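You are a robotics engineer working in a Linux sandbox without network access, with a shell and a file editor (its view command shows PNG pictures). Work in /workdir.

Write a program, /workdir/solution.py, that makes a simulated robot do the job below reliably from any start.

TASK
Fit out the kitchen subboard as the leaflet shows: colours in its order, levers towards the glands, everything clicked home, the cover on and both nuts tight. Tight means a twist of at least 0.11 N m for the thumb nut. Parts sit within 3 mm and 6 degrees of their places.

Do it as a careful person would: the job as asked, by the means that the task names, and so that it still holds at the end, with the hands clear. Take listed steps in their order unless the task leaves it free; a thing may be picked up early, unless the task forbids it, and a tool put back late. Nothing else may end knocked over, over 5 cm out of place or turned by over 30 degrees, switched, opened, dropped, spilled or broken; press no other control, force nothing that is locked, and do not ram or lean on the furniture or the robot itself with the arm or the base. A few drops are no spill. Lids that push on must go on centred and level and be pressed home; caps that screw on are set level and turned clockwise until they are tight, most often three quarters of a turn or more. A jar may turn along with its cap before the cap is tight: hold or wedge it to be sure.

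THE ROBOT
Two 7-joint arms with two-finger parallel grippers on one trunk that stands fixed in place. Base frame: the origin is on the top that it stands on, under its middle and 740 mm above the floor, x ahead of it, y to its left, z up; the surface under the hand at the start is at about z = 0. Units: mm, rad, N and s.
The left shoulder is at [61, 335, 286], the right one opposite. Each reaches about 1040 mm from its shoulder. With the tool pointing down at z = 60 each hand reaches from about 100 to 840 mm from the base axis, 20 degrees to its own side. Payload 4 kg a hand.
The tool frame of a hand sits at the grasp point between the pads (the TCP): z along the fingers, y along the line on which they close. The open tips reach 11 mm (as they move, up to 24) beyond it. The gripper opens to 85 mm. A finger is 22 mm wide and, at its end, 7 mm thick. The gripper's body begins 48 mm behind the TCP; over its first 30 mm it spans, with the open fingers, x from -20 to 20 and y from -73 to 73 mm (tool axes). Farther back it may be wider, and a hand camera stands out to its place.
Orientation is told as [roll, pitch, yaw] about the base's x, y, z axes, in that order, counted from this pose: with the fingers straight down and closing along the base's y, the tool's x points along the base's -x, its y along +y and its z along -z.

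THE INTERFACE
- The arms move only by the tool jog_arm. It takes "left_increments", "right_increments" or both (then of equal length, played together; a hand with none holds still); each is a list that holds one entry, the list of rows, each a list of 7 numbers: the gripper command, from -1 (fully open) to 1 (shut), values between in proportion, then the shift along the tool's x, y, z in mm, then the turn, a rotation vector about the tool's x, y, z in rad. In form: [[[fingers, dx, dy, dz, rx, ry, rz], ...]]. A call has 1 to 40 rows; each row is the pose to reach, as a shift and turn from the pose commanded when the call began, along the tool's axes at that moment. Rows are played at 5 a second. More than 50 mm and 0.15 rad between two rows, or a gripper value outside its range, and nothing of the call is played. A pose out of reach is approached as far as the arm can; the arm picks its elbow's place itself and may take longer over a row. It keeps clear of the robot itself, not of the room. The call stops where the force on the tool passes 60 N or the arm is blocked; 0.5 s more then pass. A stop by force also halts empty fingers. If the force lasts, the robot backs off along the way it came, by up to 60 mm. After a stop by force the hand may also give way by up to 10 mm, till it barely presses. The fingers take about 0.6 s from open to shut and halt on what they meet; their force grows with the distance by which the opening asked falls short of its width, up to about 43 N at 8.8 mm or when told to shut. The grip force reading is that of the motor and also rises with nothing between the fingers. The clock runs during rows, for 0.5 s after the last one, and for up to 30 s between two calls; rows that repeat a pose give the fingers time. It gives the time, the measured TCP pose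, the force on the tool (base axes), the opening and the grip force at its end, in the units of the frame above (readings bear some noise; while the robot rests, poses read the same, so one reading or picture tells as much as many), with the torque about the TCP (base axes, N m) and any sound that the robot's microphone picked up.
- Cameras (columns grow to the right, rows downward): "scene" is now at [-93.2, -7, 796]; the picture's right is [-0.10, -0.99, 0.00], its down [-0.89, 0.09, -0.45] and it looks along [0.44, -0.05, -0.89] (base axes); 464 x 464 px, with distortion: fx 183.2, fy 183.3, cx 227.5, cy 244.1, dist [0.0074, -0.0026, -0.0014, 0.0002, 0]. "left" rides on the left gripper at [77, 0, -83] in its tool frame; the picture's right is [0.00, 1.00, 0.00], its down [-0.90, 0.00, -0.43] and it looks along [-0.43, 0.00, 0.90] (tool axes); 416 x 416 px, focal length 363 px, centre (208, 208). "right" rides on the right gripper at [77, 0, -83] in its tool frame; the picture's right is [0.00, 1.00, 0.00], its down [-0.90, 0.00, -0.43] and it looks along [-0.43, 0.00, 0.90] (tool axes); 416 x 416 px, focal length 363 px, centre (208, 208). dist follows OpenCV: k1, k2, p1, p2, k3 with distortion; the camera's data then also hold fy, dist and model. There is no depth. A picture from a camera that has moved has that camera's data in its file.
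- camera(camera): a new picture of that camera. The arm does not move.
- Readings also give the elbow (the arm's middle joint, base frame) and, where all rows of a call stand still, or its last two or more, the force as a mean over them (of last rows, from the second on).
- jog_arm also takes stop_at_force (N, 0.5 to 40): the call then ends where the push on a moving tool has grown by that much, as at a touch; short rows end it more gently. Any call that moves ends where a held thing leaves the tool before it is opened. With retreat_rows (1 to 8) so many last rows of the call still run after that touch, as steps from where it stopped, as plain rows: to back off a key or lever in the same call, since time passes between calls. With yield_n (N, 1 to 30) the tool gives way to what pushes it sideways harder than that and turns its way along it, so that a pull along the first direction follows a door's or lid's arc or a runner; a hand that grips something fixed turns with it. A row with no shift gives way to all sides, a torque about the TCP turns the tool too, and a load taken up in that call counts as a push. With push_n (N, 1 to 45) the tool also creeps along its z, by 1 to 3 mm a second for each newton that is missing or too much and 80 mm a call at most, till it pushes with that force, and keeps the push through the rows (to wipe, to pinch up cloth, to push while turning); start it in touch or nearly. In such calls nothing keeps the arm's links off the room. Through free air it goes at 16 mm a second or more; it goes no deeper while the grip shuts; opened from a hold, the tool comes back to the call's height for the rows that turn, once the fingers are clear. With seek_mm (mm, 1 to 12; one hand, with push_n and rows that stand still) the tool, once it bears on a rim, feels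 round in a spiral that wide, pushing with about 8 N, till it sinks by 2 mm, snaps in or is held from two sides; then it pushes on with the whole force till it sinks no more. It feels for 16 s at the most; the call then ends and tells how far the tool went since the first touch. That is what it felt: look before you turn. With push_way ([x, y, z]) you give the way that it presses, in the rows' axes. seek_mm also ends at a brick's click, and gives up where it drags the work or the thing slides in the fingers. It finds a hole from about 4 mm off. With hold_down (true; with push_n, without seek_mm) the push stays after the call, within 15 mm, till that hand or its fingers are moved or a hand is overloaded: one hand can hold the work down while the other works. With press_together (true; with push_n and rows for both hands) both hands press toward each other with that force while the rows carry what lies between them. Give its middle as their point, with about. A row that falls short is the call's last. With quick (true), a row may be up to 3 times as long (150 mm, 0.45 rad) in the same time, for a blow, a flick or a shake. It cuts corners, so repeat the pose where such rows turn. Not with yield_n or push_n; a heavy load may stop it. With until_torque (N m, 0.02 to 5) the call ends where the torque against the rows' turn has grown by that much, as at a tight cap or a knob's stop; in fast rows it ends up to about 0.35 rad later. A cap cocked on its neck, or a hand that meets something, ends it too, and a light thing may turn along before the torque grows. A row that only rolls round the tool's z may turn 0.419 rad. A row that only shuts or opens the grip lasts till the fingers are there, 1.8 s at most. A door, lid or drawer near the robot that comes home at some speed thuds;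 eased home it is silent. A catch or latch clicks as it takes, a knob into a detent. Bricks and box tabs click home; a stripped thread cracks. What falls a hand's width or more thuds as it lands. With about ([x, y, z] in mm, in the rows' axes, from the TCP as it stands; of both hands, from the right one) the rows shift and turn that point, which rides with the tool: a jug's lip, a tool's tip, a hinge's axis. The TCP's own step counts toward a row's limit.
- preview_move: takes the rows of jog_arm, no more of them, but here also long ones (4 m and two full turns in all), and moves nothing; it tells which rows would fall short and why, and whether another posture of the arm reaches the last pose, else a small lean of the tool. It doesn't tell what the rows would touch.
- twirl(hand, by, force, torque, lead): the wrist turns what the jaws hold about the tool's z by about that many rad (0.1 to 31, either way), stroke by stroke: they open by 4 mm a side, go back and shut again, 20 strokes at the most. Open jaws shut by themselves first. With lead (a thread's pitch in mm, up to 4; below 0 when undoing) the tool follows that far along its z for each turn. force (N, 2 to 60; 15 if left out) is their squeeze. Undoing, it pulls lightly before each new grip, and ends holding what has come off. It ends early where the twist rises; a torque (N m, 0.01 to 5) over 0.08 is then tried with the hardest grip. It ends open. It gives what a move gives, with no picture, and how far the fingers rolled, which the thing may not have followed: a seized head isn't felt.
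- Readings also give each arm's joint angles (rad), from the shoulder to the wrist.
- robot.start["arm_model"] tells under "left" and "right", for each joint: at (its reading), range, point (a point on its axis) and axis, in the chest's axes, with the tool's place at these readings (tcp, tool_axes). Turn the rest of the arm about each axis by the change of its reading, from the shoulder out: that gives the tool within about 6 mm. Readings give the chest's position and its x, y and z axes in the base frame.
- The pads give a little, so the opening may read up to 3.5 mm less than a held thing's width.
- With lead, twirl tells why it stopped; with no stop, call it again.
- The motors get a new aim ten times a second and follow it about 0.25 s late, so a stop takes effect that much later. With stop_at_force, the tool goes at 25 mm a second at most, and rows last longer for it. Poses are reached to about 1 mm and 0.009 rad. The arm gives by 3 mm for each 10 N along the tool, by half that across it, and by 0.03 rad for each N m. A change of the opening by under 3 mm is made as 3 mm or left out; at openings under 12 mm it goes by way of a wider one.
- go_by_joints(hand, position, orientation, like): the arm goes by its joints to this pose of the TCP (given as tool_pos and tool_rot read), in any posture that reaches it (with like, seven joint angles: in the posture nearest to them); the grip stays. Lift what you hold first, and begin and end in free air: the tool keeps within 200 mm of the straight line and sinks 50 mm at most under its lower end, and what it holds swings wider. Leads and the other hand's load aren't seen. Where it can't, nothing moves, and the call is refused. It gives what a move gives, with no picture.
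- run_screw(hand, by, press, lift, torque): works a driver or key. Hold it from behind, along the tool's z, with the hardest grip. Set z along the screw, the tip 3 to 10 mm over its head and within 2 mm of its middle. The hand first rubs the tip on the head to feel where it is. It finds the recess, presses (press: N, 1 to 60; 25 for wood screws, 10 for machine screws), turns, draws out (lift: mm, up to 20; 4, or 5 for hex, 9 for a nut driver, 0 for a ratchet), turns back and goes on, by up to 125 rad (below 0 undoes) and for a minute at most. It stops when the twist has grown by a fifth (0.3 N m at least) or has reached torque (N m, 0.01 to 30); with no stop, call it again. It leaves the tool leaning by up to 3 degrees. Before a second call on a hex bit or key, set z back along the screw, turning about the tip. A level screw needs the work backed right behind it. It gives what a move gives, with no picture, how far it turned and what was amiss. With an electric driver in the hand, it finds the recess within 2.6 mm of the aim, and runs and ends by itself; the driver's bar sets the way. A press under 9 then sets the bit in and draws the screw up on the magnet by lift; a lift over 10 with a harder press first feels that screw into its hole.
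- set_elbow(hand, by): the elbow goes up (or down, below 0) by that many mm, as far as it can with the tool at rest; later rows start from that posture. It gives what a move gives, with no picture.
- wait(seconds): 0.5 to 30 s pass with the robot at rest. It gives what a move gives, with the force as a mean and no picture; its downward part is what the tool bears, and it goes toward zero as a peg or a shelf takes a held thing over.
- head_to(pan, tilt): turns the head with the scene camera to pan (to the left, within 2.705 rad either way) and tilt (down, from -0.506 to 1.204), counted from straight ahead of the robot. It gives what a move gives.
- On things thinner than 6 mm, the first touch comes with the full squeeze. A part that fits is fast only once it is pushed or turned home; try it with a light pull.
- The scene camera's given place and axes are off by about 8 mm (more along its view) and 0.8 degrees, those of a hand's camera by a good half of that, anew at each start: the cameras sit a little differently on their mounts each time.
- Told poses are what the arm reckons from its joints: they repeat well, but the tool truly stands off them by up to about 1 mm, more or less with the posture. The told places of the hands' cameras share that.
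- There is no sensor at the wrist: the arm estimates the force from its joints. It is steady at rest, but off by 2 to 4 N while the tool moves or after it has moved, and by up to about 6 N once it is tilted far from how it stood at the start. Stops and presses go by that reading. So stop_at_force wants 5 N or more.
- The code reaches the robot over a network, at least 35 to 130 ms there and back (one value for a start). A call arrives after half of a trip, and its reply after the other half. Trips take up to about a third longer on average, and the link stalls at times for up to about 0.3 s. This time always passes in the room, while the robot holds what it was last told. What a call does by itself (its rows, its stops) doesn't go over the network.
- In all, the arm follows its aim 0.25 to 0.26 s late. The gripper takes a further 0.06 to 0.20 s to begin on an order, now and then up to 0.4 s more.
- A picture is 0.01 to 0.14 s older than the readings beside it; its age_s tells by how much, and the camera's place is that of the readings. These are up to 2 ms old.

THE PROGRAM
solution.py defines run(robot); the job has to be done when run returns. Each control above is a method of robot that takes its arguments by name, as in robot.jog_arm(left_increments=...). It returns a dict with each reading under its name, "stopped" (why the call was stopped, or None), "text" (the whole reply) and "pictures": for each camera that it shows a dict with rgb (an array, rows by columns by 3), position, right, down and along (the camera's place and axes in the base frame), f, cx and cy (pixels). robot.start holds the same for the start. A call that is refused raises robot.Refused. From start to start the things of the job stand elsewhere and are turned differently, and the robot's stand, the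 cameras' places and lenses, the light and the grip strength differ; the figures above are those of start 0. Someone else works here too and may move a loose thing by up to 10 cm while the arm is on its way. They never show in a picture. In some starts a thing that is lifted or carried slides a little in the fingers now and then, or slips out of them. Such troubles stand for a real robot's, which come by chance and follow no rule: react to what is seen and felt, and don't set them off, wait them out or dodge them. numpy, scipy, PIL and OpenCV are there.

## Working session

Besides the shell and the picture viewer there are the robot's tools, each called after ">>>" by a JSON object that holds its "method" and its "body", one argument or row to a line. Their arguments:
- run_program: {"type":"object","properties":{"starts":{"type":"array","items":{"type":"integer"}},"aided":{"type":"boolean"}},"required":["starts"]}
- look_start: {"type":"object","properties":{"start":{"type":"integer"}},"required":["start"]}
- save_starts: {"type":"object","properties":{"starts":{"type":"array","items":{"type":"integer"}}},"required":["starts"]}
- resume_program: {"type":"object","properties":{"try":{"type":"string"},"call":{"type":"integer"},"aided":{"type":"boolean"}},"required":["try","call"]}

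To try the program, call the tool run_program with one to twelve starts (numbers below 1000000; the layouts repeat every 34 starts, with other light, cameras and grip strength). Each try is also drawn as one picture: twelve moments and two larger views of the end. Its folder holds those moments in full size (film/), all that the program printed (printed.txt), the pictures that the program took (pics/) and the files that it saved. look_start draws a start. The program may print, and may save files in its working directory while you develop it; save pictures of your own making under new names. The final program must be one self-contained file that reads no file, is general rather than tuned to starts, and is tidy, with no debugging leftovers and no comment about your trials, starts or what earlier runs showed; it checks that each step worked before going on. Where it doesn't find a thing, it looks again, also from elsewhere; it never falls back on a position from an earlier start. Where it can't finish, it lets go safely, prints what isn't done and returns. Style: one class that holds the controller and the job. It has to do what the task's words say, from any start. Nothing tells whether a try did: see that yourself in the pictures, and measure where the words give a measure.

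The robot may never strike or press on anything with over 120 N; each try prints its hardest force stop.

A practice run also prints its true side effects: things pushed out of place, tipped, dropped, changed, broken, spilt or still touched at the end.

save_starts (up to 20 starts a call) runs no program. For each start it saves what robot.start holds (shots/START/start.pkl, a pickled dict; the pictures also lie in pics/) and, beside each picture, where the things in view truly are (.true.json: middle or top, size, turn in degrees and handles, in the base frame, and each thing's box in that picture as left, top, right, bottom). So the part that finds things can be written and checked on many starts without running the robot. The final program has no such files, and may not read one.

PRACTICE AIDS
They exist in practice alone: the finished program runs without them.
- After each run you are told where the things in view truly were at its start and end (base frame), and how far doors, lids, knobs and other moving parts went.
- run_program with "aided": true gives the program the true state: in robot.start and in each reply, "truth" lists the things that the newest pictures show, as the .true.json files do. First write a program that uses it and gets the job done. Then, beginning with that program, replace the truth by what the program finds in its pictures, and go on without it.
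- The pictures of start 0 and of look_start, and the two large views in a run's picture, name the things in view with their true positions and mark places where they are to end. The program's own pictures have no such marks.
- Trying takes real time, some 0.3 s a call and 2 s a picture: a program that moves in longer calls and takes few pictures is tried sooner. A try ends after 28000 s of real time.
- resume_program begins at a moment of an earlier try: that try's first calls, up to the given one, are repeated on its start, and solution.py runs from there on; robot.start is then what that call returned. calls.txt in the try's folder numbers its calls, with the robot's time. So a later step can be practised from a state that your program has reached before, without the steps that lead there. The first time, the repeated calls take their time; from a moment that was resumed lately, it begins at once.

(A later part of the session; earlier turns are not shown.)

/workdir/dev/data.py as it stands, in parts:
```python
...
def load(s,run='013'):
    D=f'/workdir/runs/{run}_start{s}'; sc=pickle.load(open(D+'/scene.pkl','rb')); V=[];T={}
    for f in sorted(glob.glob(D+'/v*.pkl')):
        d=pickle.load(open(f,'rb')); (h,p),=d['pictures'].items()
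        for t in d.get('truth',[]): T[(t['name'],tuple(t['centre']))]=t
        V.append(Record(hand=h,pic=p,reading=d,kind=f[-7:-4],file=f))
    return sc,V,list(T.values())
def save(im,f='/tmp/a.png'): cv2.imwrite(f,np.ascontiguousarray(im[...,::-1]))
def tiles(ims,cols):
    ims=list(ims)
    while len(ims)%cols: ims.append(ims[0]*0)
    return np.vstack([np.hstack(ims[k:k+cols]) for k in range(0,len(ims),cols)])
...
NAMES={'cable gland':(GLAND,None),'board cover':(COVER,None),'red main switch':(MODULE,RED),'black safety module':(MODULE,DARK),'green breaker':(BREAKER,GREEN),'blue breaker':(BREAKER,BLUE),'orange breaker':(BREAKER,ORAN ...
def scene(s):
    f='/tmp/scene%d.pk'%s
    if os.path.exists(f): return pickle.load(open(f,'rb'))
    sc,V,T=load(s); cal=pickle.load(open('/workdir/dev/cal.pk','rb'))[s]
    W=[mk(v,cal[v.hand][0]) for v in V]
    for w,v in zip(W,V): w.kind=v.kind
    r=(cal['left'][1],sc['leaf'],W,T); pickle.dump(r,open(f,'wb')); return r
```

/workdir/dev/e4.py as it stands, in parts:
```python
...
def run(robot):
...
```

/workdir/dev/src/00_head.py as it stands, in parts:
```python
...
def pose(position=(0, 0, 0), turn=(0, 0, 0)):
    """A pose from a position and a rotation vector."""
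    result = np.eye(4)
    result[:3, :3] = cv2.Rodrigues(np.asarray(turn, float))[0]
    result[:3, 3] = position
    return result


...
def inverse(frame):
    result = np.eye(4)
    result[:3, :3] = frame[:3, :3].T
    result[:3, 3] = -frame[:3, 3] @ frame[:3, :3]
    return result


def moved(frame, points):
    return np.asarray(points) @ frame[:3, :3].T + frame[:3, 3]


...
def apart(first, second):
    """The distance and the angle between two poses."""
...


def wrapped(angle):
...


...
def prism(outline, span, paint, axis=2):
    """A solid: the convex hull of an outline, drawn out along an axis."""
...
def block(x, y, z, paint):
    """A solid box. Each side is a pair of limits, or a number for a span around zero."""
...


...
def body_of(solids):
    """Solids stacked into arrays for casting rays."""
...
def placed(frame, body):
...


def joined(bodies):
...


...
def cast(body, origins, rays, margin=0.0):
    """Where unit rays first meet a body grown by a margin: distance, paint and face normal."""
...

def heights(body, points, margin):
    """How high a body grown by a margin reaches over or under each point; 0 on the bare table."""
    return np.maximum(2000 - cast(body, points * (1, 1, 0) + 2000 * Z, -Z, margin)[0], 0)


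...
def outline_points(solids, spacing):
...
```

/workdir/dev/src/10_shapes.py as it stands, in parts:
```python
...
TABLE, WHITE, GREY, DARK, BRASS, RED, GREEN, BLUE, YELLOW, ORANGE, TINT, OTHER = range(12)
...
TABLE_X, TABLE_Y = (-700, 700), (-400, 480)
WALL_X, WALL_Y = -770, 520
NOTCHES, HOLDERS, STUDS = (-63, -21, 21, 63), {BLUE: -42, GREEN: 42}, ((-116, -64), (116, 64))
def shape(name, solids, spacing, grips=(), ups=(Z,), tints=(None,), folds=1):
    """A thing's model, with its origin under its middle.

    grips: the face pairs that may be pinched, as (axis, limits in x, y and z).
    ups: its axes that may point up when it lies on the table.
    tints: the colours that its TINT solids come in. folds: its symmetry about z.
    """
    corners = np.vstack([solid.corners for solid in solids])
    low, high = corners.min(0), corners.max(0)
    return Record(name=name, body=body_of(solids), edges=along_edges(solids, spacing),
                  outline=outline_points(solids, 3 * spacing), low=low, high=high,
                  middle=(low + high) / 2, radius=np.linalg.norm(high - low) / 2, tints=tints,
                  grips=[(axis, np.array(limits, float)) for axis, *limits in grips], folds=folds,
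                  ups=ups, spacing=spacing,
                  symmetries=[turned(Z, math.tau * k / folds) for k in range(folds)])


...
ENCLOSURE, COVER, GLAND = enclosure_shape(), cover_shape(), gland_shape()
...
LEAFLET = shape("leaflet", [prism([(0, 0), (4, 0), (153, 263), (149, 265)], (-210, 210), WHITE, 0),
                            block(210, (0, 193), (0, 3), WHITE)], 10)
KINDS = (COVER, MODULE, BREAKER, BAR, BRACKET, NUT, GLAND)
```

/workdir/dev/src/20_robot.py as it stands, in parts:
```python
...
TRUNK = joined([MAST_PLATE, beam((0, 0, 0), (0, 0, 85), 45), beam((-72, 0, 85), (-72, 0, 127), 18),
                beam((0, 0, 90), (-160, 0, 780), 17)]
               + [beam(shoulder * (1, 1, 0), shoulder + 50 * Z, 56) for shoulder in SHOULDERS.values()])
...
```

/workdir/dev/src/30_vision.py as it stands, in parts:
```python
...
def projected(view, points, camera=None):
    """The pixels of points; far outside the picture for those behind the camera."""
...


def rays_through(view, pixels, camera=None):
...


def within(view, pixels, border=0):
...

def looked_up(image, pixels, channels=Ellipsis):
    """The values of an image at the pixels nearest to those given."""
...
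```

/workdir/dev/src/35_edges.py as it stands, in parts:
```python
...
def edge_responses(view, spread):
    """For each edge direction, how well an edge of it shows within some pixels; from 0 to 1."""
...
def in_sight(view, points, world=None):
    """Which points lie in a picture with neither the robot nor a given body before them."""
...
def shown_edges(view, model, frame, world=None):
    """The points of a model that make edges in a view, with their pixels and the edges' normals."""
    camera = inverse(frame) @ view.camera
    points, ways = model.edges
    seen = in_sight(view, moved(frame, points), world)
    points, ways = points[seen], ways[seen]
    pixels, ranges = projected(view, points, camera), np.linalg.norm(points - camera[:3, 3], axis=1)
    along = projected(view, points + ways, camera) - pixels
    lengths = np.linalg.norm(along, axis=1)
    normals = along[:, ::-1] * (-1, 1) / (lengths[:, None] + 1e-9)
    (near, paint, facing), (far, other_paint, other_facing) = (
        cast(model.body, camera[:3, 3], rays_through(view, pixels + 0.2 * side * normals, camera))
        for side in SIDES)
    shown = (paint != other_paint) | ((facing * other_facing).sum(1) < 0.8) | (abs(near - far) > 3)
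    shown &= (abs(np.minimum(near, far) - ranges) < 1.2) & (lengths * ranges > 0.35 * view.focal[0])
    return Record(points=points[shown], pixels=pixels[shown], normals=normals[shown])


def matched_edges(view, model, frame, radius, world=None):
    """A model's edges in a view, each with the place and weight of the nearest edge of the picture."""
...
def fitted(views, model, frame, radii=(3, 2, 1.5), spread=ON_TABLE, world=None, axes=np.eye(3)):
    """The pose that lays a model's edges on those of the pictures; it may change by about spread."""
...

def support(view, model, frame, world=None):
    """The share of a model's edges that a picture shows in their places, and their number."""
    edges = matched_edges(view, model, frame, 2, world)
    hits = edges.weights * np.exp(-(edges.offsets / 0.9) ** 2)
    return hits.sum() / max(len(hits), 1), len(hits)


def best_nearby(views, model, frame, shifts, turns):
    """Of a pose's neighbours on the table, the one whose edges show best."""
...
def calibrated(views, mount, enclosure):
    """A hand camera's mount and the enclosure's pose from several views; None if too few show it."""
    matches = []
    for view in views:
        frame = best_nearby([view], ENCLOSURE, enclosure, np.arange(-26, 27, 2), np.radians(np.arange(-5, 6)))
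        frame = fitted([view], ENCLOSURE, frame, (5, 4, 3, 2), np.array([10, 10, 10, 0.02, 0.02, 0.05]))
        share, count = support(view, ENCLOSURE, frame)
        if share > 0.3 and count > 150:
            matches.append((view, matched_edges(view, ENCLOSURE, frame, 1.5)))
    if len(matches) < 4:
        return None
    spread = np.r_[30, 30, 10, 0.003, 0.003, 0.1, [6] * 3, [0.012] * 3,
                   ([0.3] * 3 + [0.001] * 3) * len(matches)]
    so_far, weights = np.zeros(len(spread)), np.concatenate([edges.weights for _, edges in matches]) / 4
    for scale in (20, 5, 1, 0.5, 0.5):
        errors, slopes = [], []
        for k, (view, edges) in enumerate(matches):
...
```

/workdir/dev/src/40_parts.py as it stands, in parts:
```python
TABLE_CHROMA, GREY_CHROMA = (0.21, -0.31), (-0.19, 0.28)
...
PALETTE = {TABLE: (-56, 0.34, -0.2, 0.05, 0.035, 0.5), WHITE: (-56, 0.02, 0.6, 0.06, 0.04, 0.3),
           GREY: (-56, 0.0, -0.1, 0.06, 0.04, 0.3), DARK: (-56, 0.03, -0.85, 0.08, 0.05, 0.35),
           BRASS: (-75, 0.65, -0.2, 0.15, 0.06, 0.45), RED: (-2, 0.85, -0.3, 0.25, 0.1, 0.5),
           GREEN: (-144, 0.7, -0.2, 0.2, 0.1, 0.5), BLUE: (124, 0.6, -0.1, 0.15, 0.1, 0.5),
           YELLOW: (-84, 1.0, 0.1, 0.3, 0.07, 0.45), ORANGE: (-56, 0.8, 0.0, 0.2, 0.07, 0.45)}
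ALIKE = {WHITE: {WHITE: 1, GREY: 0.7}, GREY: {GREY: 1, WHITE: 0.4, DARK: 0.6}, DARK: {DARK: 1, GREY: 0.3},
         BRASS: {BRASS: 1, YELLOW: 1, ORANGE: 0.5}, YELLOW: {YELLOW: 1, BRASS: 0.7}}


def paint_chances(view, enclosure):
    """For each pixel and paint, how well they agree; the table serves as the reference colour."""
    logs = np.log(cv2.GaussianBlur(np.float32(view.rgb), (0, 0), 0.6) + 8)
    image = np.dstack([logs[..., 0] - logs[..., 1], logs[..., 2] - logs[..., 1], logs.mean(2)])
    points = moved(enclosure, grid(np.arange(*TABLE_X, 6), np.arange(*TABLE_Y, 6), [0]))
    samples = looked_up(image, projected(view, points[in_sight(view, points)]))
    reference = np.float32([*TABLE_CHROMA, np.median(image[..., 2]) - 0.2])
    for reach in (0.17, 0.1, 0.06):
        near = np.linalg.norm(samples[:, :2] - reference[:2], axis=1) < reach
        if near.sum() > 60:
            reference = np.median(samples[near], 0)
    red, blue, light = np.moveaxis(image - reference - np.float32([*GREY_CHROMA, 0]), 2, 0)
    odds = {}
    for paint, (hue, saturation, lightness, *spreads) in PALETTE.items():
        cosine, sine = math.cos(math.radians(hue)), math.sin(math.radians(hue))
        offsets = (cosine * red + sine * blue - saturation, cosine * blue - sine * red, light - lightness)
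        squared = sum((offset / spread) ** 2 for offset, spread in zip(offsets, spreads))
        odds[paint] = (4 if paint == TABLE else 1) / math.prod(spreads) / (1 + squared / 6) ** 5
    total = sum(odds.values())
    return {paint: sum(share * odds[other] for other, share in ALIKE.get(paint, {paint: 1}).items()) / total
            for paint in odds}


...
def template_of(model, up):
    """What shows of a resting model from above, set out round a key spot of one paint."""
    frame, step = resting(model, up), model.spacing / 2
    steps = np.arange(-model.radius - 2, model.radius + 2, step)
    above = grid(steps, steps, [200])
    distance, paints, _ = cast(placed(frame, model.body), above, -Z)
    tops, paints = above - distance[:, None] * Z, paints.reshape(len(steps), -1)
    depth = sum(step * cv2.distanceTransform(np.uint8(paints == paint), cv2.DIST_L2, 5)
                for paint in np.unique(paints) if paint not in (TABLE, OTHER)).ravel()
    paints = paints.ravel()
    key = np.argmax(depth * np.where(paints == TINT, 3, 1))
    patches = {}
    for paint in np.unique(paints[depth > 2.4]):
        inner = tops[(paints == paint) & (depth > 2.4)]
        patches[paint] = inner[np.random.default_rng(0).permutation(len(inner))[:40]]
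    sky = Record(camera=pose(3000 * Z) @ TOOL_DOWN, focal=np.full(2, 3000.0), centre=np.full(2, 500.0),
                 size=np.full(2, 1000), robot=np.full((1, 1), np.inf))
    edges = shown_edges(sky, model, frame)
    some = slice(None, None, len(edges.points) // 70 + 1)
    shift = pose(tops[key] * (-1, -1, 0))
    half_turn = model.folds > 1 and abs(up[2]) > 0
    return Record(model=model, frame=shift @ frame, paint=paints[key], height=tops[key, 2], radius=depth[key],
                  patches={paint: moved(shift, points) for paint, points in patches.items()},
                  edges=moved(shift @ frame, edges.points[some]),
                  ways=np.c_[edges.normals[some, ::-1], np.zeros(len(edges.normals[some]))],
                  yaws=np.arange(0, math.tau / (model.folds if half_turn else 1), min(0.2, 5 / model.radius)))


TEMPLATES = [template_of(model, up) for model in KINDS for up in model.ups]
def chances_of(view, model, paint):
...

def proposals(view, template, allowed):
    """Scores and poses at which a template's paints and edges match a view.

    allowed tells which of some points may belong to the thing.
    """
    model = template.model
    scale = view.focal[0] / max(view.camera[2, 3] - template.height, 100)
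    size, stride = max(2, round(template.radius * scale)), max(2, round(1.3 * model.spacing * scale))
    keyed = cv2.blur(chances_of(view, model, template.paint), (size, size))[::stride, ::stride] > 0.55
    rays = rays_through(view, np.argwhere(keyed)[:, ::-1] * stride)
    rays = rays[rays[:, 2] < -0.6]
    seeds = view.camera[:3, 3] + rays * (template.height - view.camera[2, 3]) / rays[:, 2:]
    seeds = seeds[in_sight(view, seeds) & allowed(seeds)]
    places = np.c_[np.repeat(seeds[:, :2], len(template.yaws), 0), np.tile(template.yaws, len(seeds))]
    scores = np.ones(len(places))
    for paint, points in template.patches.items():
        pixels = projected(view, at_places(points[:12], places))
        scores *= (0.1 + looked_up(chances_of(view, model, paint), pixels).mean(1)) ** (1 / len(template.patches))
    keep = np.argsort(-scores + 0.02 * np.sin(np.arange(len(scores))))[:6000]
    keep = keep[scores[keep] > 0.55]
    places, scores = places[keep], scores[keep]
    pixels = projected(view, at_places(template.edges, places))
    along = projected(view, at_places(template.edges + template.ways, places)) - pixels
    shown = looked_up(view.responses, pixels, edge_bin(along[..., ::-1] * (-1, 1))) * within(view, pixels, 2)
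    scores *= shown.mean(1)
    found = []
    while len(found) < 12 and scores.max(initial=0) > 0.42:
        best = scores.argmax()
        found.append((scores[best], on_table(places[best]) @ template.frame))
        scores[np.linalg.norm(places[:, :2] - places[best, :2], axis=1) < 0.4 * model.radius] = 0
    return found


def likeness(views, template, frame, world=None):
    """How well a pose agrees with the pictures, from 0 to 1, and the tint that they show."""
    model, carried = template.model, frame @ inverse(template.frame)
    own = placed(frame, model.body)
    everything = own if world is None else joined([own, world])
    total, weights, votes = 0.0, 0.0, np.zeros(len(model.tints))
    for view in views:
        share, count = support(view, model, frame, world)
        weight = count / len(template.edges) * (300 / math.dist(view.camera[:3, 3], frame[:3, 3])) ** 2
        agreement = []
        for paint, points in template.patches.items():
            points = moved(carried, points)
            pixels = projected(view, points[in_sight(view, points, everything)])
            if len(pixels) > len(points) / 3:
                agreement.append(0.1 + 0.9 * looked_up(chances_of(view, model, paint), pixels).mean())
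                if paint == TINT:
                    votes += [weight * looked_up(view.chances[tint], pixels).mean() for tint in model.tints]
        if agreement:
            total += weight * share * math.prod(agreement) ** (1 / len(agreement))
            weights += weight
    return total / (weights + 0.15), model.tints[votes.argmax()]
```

View /tmp/a.png

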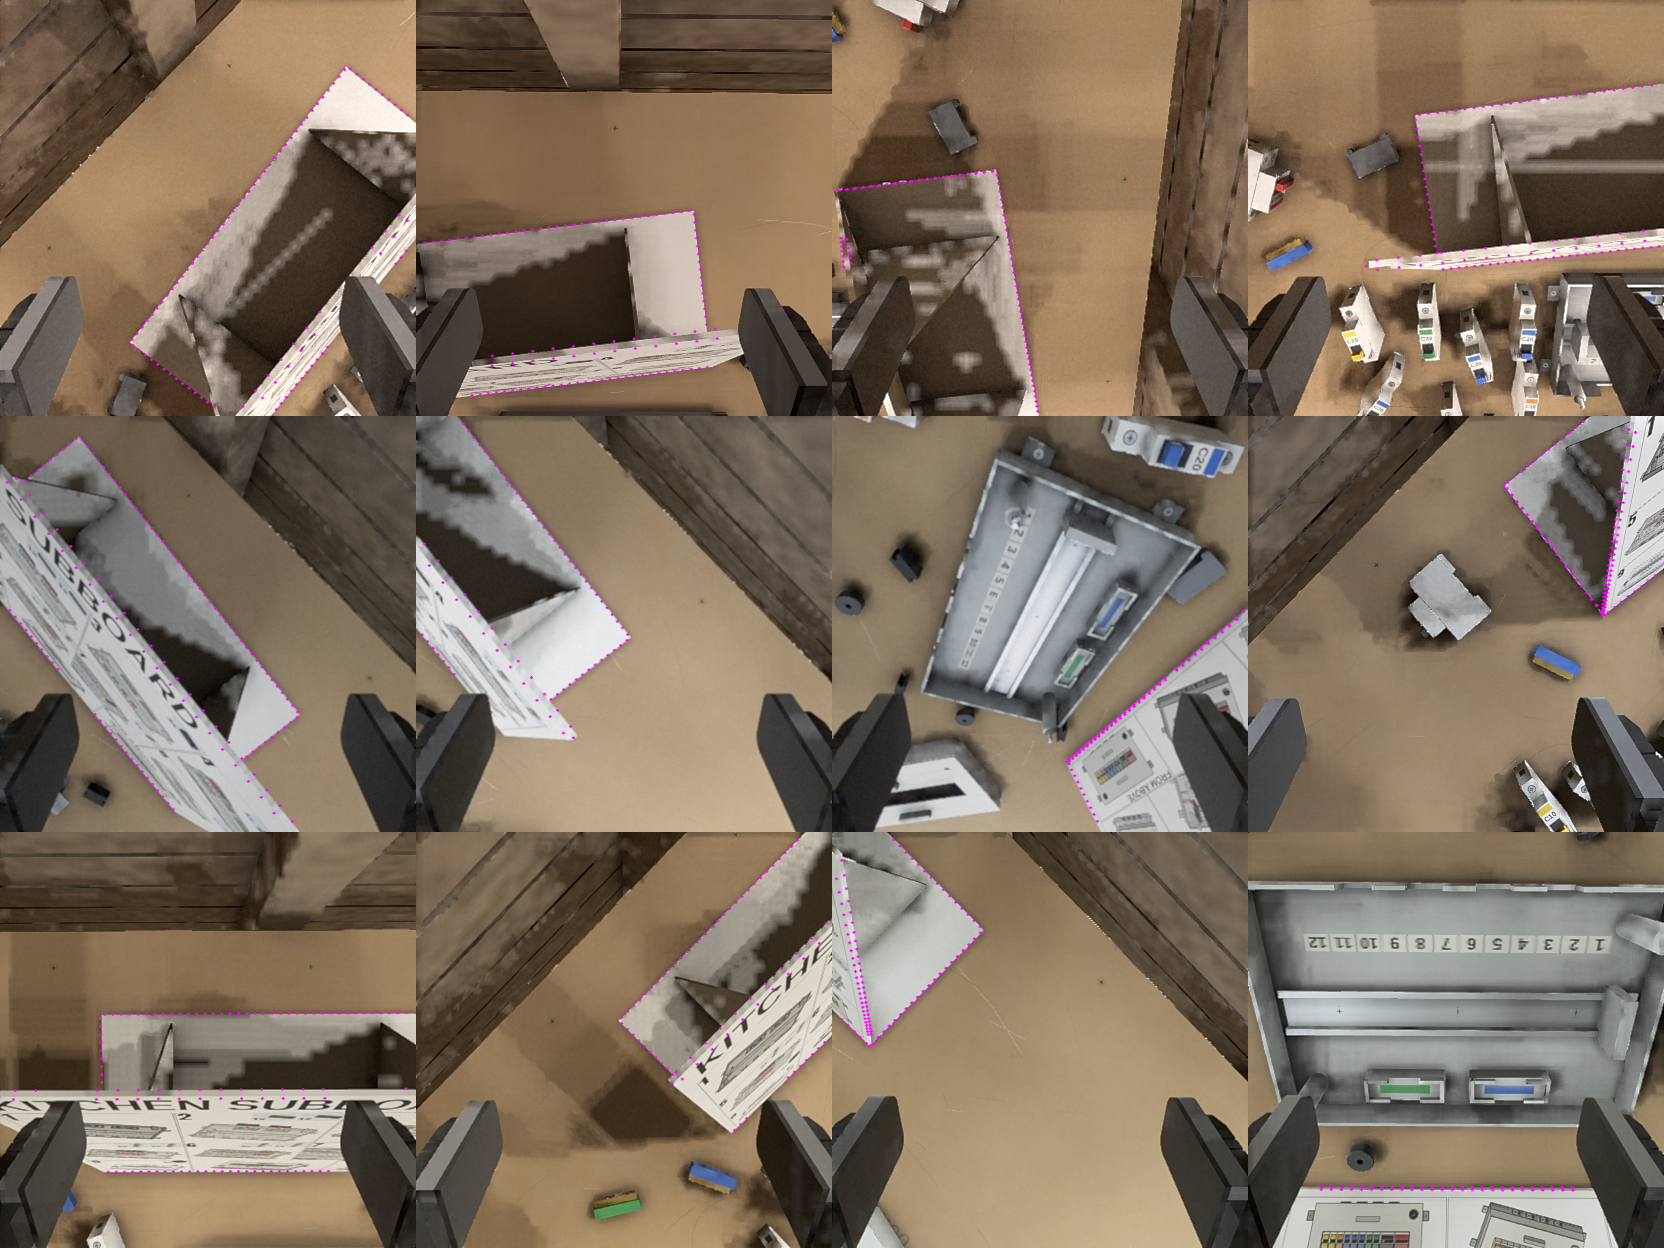

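```bash
cd /workdir/dev; python3 - <<'E'
p='/workdir/dev/src/00_head.py';s=open(p).read()
s=s.replace('''def heights(body''','''def gaps(body, points, reach=30.0):
    """How far each point is from a body, up to reach; below zero inside it."""
    squared = (points ** 2).sum(1)[:, None] - 2 * points @ body.centres.T + (body.centres ** 2).sum(1)
    point, solid = np.nonzero(squared < (body.radii + reach) ** 2)
    planes = body.planes[solid]
    result = np.full(len(points), float(reach))
    np.minimum.at(result, point, (np.einsum("nkj,nj->nk", planes[..., :3], points[point]) - planes[..., 3]).max(1))
    return result


def heights(body''')
open(p,'w').write(s)
p='/workdir/dev/src/10_shapes.py';s=open(p).read()
s=s.replace("block(210, (0, 193), (0, 3), WHITE)], 10)","block(210, (0, 193), (0, 3), WHITE)]\n                + [prism([(6, 3), (180, 3), (130, 220)], (x - 1, x + 1), WHITE, 0) for x in (-145, 145)], 10)")
s=s.replace("WALL_X, WALL_Y = -770, 520","WALL_X, WALL_Y = -750, 480")
open(p,'w').write(s)
p='/workdir/dev/src/35_edges.py';s=open(p).read()
s=s.replace('''    return Record(points=points[shown], pixels=pixels[shown], normals=normals[shown])''','''    outward = (far > 1e5).astype(int) - (near > 1e5)
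    return Record(points=points[shown], pixels=pixels[shown], normals=normals[shown], outward=outward[shown])''')
s=s.replace('''def support(view, model, frame, world=None):
    """The share of a model's edges that a picture shows in their places, and their number."""
    edges = matched_edges(view, model, frame, 2, world)
    hits = edges.weights * np.exp(-(edges.offsets / 0.9) ** 2)
    return hits.sum() / max(len(hits), 1), len(hits)
''','''def support(edges):
    """The share of matched edges that the picture shows in their places."""
    return (edges.weights * np.exp(-(edges.offsets / 0.9) ** 2)).sum() / max(len(edges.points), 1)
''')
s=s.replace('''        share, count = support(view, ENCLOSURE, frame)
        if share > 0.3 and count > 150:
            matches.append((view, matched_edges(view, ENCLOSURE, frame, 1.5)))''','''        edges = matched_edges(view, ENCLOSURE, frame, 1.5)
        if support(edges) > 0.4 and len(edges.points) > 150:
            matches.append((view, edges))''')
open(p,'w').write(s)
p='/workdir/dev/src/40_parts.py';s=open(p).read()
s=s.replace('''YELLOW: (-84, 1.0, 0.1, 0.3, 0.07, 0.45), ORANGE: (-56, 0.8, 0.0, 0.2, 0.07, 0.45)}''','''YELLOW: (-84, 0.85, 0.2, 0.3, 0.07, 0.45), ORANGE: (-56, 0.75, 0.1, 0.2, 0.07, 0.45)}''')
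s=s.replace("DARK: {DARK: 1, GREY: 0.3}","DARK: {DARK: 1, GREY: 0.7}").replace("GREY: {GREY: 1, WHITE: 0.4, DARK: 0.6}","GREY: {GREY: 1, WHITE: 0.6, DARK: 0.7}")
s=s.replace("YELLOW: {YELLOW: 1, BRASS: 0.7}}","YELLOW: {YELLOW: 1, BRASS: 1, ORANGE: 0.7}}")
s=s.replace('''def paint_chances(view, enclosure):
    """For each pixel and paint, how well they agree; the table serves as the reference colour."""''','''def tones_of(view, enclosure):
    """How much redder, bluer and lighter than grey each pixel is; the table is the reference."""''')
s=s.replace('''    red, blue, light = np.moveaxis(image - reference - np.float32([*GREY_CHROMA, 0]), 2, 0)
''','''    return image - reference - np.float32([*GREY_CHROMA, 0])


def paint_chances(tones):
    """For each paint, how well each pixel agrees with it."""
    red, blue, light = np.moveaxis(tones, 2, 0)
''')
a=s.index("def likeness(")
s=s[:a]+'''def tint_of(model, redness, blueness):
    """The one of a model's tints that comes nearest to a colour."""
    if len(model.tints) == 1:
        return model.tints[0]
    if DARK in model.tints:
        return RED if redness + 0.6 * blueness > 0.25 else DARK
    hue = math.atan2(blueness, redness)
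    return min(model.tints, key=lambda tint: abs(wrapped(math.radians(PALETTE[tint][0]) - hue)))


def likeness(views, template, frame, world):
    """How well a pose agrees with the pictures, from 0 to 1, and the tint that they show.

    Its edges and paints count, and that there is nothing unexplained just outside its outline.
    """
    model, carried = template.model, frame @ inverse(template.frame)
    everything = joined([placed(frame, model.body), world])
    total, weights, tone = 0.0, 0.0, np.zeros(3)
    for view in views:
        edges = matched_edges(view, model, frame, 2, world)
        weight = len(edges.points) / template.edge_count * (300 / math.dist(view.camera[:3, 3], frame[:3, 3])) ** 2
        agreement = []
        for paint, points in template.patches.items():
            points = moved(carried, points)
            pixels = projected(view, points[in_sight(view, points, everything)])
            if len(pixels) > len(points) / 3:
                agreement.append(0.1 + 0.9 * looked_up(chances_of(view, model, paint), pixels).mean())
                if paint == TINT:
                    tone += weight * np.median(looked_up(view.tones, pixels), 0)
        ring = (edges.pixels + 3 * edges.outward[:, None] * edges.normals)[edges.outward != 0]
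        ring = ring[cast(everything, view.camera[:3, 3], rays_through(view, ring), 1.0)[0] > 1e5]
        if agreement:
            bare = (looked_up(view.chances[TABLE], ring).sum() + 2) / (len(ring) + 2.5)
            total += weight * support(edges) * math.prod(agreement) ** (1 / len(agreement)) * (0.3 + 0.7 * bare)
            weights += weight
    return total / (weights + 0.15), tint_of(model, *tone[:2] / (weights + 1e-6))


def sighting(views, template, frame, world):
    """A thing fitted to the views that show it best."""
    marks = moved(frame, template.model.outline[::7])
    merits = [in_sight(view, marks, world).mean() / math.dist(view.camera[:3, 3], frame[:3, 3]) for view in views]
    views = [views[k] for k in np.argsort(merits)[::-1][:4] if merits[k] > 0.4 * max(merits)]
    score, tint = 0.0, None
    if views:
        frame = fitted(views[:3], template.model, frame, world=world)
        score, tint = likeness(views, template, frame, world)
    return Record(shape=template.model, template=template, pose=frame, tint=tint,
                  score=score * template.usual, fresh=True)


def overlap(first, second):
    """Whether two things would lie in each other."""
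    if math.dist(*(moved(thing.pose, thing.shape.middle) for thing in (first, second))) > \\
            first.shape.radius + second.shape.radius:
        return False
    return any(gaps(one.shape.body, moved(inverse(one.pose) @ two.pose, two.shape.inner), 1).min() < 0
               for one, two in ((first, second), (second, first)))


def sightings(views, world, allowed, least=0.3):
    """The things that some views show besides a known body, best first."""
    candidates = []
    for template in TEMPLATES:
        found = sorted((item for view in views for item in proposals(view, template, allowed, world)),
                       key=lambda item: -item[0])
        frames = []
        for _, frame in found:
            if not any(np.less(apart(frame @ turn, other), (7, 0.3)).all()
                       for other in frames for turn in template.model.symmetries):
                frames.append(frame)
        candidates += [sighting(views, template, frame, world) for frame in frames[:40]]
    accepted = []
    while candidates := sorted((item for item in candidates if item.score > least / 2), key=lambda item: item.score):
        stale = [item for item in candidates if not item.fresh]
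        best = candidates[-1]
        if not best.fresh or best.score < least and stale:
            vars(stale[-1]).update(vars(sighting(views, stale[-1].template, stale[-1].pose, world)))
        elif best.score < least:
            break
        else:
            accepted.append(best)
            world = joined([world, placed(best.pose, best.shape.body)])
            candidates = [item for item in candidates if not overlap(item, best)]
            for item in candidates:
                item.fresh &= math.dist(item.pose[:3, 3], best.pose[:3, 3]) > best.shape.radius + 110
    return accepted


'''
s=s.replace("def proposals(view, template, allowed):","def proposals(view, template, allowed, world):")
s=s.replace("    seeds = seeds[in_sight(view, seeds) & allowed(seeds)]\n","""    seeds = seeds[allowed(seeds)]
    seeds = seeds[in_sight(view, seeds, world) & (gaps(world, seeds, 3) > 2)]
""")
s=s.replace("edges=moved(shift @ frame, edges.points[some]),","edges=moved(shift @ frame, edges.points[some]), edge_count=len(edges.points),\n                  usual=1.0 if up[2] > 0 or abs(up) @ (model.high - model.low) == min(model.high - model.low) else 0.85,")
s=s.replace("    found = []\n    while len(found) < 12 and scores.max(initial=0) > 0.42:","    found = []\n    while len(found) < 12 and scores.max(initial=0) > 0.5:")
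open(p,'w').write(s)
p='/workdir/dev/src/10_shapes.py';s=open(p).read()
s=s.replace("ups=ups, spacing=spacing,","ups=ups, spacing=spacing, inner=inner,")
s=s.replace("    return Record(name=name, body=body_of(solids)","    inner = np.vstack([0.3 * solid.corners.mean(0) + 0.7 * outline_points([solid], 4 * spacing) for solid in solids])\n    return Record(name=name, body=body_of(solids)")
open(p,'w').write(s)
E
cat > t_all.py <<'E'
from data import *
from collections import Counter
for s in map(int,sys.argv[1:]):
    enc,leaf,W,T=scene(s); t0=time.time()
    ws=[w for w in W if in_sight(w,moved(leaf,LEAFLET.outline)).mean()>.15]
    leaf=fitted(ws,LEAFLET,best_nearby(ws,LEAFLET,leaf,np.arange(-24,25,2),np.radians(np.arange(-4,4.1,.5))),(4,3,2))
    for w in W: w.tones=tones_of(w,enc); w.chances=paint_chances(w.tones); w.responses=edge_responses(w,2)
    fixed=joined([placed(enc,ENCLOSURE.body),placed(leaf,LEAFLET.body),TRUNK])
    def allowed(p):
        l=moved(inverse(enc),p); k=moved(inverse(leaf),p)
        return (abs(l[:,0])<700)&(l[:,1]>-400)&(l[:,1]<470)&((abs(l[:,0])>140)|(abs(l[:,1])>90))&((abs(k[:,0])>210)|(k[:,1]<0)|(k[:,1]>193))
    t1=time.time(); A=sightings(W,fixed,allowed,.2); t2=time.time()
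    print('start',s,len(A),round(t1-t0),round(t2-t1))
    out=[]
    for a in sorted(A,key=lambda a:(a.shape.name,-a.score)):
        c=moved(a.pose,a.shape.middle); tt=[t for t in T if math.dist(t['centre'],c)<12]
        ok='' if tt and NAMES.get(tt[0]['name'],(0,0))[0] is a.shape and NAMES[tt[0]['name']][1]==a.tint else ('?' if not tt else '!!'+tt[0]['name'])
        out.append(f"{a.shape.name[:5]}{a.tint or ''}{'' if a.pose[2,2]>.9 else 'xyz'[abs(a.pose[2,:3]).argmax()]}:{a.score:.2f}{ok}"+(f"[{math.dist(tt[0]['centre'],c):.1f}]" if tt and math.dist(tt[0]['centre'],c)>1.5 else '')+(str(c.round()) if a.score<.4 else ''))
    print('  ',' '.join(out)); print('   missed',[(t['name'],t['centre']) for t in T if t['name'] in NAMES and not any(math.dist(t['centre'],moved(a.pose,a.shape.middle))<12 for a in A)],flush=True)
    pickle.dump((enc,leaf,[(a.shape.name,a.tint,a.pose,a.score) for a in A]),open('/workdir/dev/layout%d.pk'%s,'wb'))
E
export OMP_NUM_THREADS=1 OPENBLAS_NUM_THREADS=1; python3 t_all.py 5 > /tmp/o1 2>&1 & python3 t_all.py 9 >/tmp/o2 2>&1; wait; cat /tmp/o1 /tmp/o2
```

```text
start 5 28 3 104
   bar6y:0.67? bar7y:0.66 break7:0.62 break6:0.58 break8:0.58 break7:0.57 break9:0.57[2.1] break7:0.55 break8:0.55 break6:0.55[1.9] cover:0.51 end bx:0.61 end b:0.47? end b:0.42? end b:0.22?[316.  44.  19.] end b:0.21?[449.  -3.  17.] gland:0.68 gland:0.62 gland:0.61 gland:0.53 glandy:0.31?[267.  46.   3.] gland:0.29[8.7][115. -62.   8.] glandy:0.28?[388.  46.   3.] glandx:0.21?[175. -53.  15.] modul5x:0.70 modul3x:0.63 thumb:0.50? thumb:0.47?
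   missed []
start 9 24 3 96
   bar7y:0.78 bar6y:0.71 break7:0.62[2.6] break8:0.60 break6:0.55 break7:0.50 break9:0.49[2.4] break8:0.46 break6:0.43 break7:0.42[2.8] cover:0.52 end bx:0.64 end b:0.21?[630. -13.  17.] end b:0.20?[ 340. -588.   19.] gland:0.52[1.5] gland:0.49 gland:0.46 gland:0.45[2.3] glandy:0.29?[ 383. -154.    6.] glandy:0.27?[ 268. -153.    4.] modul5x:0.72 modul3x:0.69 thumb:0.43? thumb:0.40?[ 146. -351.    8.]
   missed []
```

```bash
cd /workdir/dev; cat >> data.py <<'E'
BYNAME={m.name:m for m in KINDS}
def crop(w,items,c,half=40,S=400):
    p=np.clip(projected(w,np.array(c,float)).astype(int),half,415-half); k=S/(2*half)
    im=cv2.resize((255*(w.rgb/255.)**.7).astype('uint8')[p[1]-half:p[1]+half,p[0]-half:p[0]+half],(S,S),interpolation=cv2.INTER_CUBIC)
    for m,f in items:
        for q in (shown_edges(w,m,f).pixels+.5-(p-half))*k-.5: cv2.circle(im,(int(q[0]*16),int(q[1]*16)),14,(255,0,255),-1,cv2.LINE_AA,4)
    return im
def bestviews(W,c,n,world=None):
    c=np.array(c,float); return sorted([w for w in W if in_sight(w,c[None],world)[0] and within(w,projected(w,c),25)],key=lambda w:math.dist(w.camera[:3,3],c))[:n]
E
cat > t_show.py <<'E'
from data import *
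ims=[]
for s,c in eval(sys.argv[1]):
    _,_,W,T=scene(s); enc,leaf,A=pickle.load(open('layout%d.pk'%s,'rb'))
    items=[(BYNAME[n],f) for n,t,f,sc in A]+[(ENCLOSURE,enc)]
    print([(n,moved(f,BYNAME[n].middle).round(1),round(sc,2)) for n,t,f,sc in A if math.dist(f[:2,3],c[:2])<30],[t for t in T if math.dist(t['centre'][:2],c[:2])<20])
    r=[crop(w,items,c,int(sys.argv[2])) for w in bestviews(W,c,4)]; ims+=r+[r[0]*0]*(4-len(r))
save(tiles(ims,4))
E
python3 t_show.py "[(5,(115,-62,8)),(5,(267,46,3)),(9,(146,-351,8))]" 36; python3 - <<'E'
import sys;sys.path.insert(0,'/workdir/dev')
from data import *
enc,leaf,A=pickle.load(open('/workdir/dev/layout5.pk','rb'))
for n,t,f,sc in A:
    if n[:3] in('end','bre'): print(n,t,moved(f,BYNAME[n].middle).round(1),round(sc,2))
print([(t['name'],t['centre']) for t in scene(5)[3] if 'breaker' in t['name']])
E
```

```text
[('gland', array([105.5, -62. ,   9.6]), np.float64(0.68)), ('gland', array([114.5, -62.4,   8.1]), np.float64(0.29))] [{'name': 'cable gland', 'centre': [106.0, -62.0, 10.0], 'size': [28.0, 11.0, 20.0], 'yaw': -93.0, 'tilt': 0, 'foot_top_z': [0.0, 20.0]}]
[('gland', array([266.8,  46.1,   2.9]), np.float64(0.31))] []
[('thumb nut', array([ 146.1, -350.8,    7.6]), np.float64(0.4))] []
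breaker 7 [251.8 278.1  37.6] 0.62
end bracket None [569.8 271.6   3.6] 0.61
breaker 6 [359.4 208.9  37.7] 0.58
breaker 9 [254.1  81.3  39.8] 0.57
breaker 8 [356.3 294.7  37.8] 0.55
breaker 7 [321.9 148.7  38.4] 0.55
breaker 8 [193.3 179.4  38.7] 0.58
breaker 6 [129.6 125.4  39.7] 0.55
breaker 7 [358.7  93.3  38.2] 0.57
end bracket None [315.5  43.7  19.1] 0.22
end bracket None [449.1  -3.4  17. ] 0.21
end bracket None [ 459.9 -364.8   16. ] 0.42
end bracket None [ 390.2 -388.6   16.3] 0.47
[('green breaker', [360.0, 210.0, 38.0]), ('green breaker', [130.0, 126.0, 38.0]), ('blue breaker', [359.0, 93.0, 38.0]), ('blue breaker', [252.0, 279.0, 38.0]), ('blue breaker', [322.0, 149.0, 38.0]), ('orange breaker', [255.0, 82.0, 38.0]), ('yellow breaker', [356.0, 295.0, 38.0]), ('yellow breaker', [194.0, 180.0, 38.0])]
```

View /tmp/a.png

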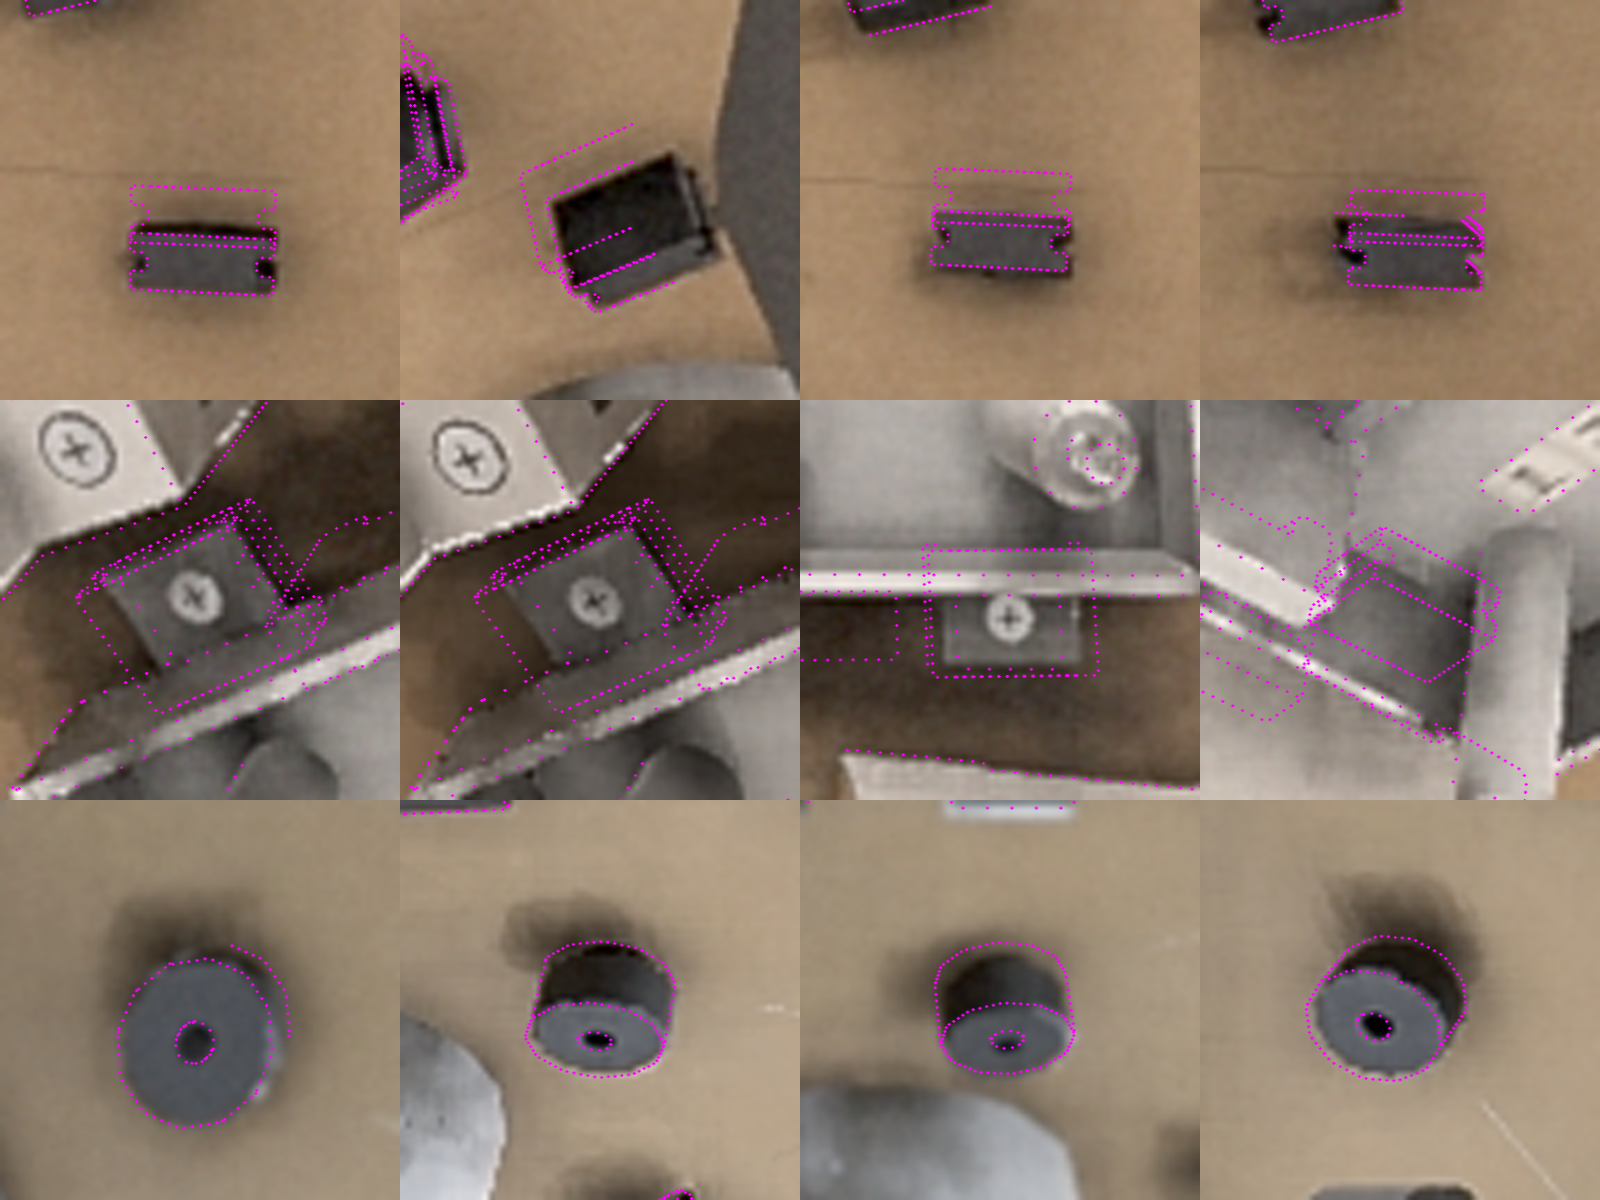

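```bash
cd /workdir/dev; python3 t_show.py "[(5,(254,81,50)),(5,(130,125,50))]" 60 >/dev/null; cp /tmp/a.png /tmp/b.png; cat > /tmp/p.py <<'E'
import sys;sys.path.insert(0,'/workdir/dev');sys.argv=['x','9']
import cProfile,pstats
cProfile.run(open('/workdir/dev/t_all.py').read(),'/tmp/prof')
pstats.Stats('/tmp/prof').sort_stats('cumtime').print_stats(18)
E
OMP_NUM_THREADS=1 python3 /tmp/p.py | cut -c1-150 | tail -24
```

```text
   Ordered by: cumulative time
   List reduced from 2332 to 18 due to restriction <18>

   ncalls  tottime  percall  cumtime  percall filename:lineno(function)
    390/1    0.004    0.000  101.238  101.238 {built-in method builtins.exec}
        1    0.012    0.012   98.128   98.128 /workdir/dev/src/40_parts.py:176(sightings)
    36553    0.020    0.000   54.896    0.002 {built-in method builtins.sorted}
     3190    0.037    0.000   54.873    0.017 /workdir/dev/src/40_parts.py:180(<genexpr>)
      912    2.301    0.003   54.836    0.060 /workdir/dev/src/40_parts.py:82(proposals)
      665    0.063    0.000   34.063    0.051 /workdir/dev/src/40_parts.py:154(sighting)
    68753   29.540    0.000   29.540    0.000 /workdir/dev/src/30_vision.py:20(projected)
     8603    1.387    0.000   26.129    0.003 /workdir/dev/src/35_edges.py:61(matched_edges)
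    58287    7.731    0.000   20.578    0.000 /workdir/dev/src/00_head.py:125(cast)
      666    0.083    0.000   20.147    0.030 /workdir/dev/src/35_edges.py:113(fitted)
     8638    0.702    0.000   19.975    0.002 /workdir/dev/src/35_edges.py:42(shown_edges)
    38528    0.695    0.000   12.126    0.000 /workdir/dev/src/35_edges.py:31(in_sight)
    25914    0.098    0.000   11.772    0.000 /workdir/dev/src/35_edges.py:52(<genexpr>)
  2024659   11.713    0.000   11.713    0.000 {method 'reduce' of 'numpy.ufunc' objects}
     3279    7.299    0.002   10.290    0.003 /workdir/dev/src/30_vision.py:43(at_places)
      665    0.150    0.000   10.111    0.015 /workdir/dev/src/40_parts.py:126(likeness)
    65189    0.140    0.000    9.219    0.000 {built-in method builtins.any}
   758580    2.003    0.000    9.032    0.000 /workdir/dev/src/40_parts.py:184(<genexpr>)
```

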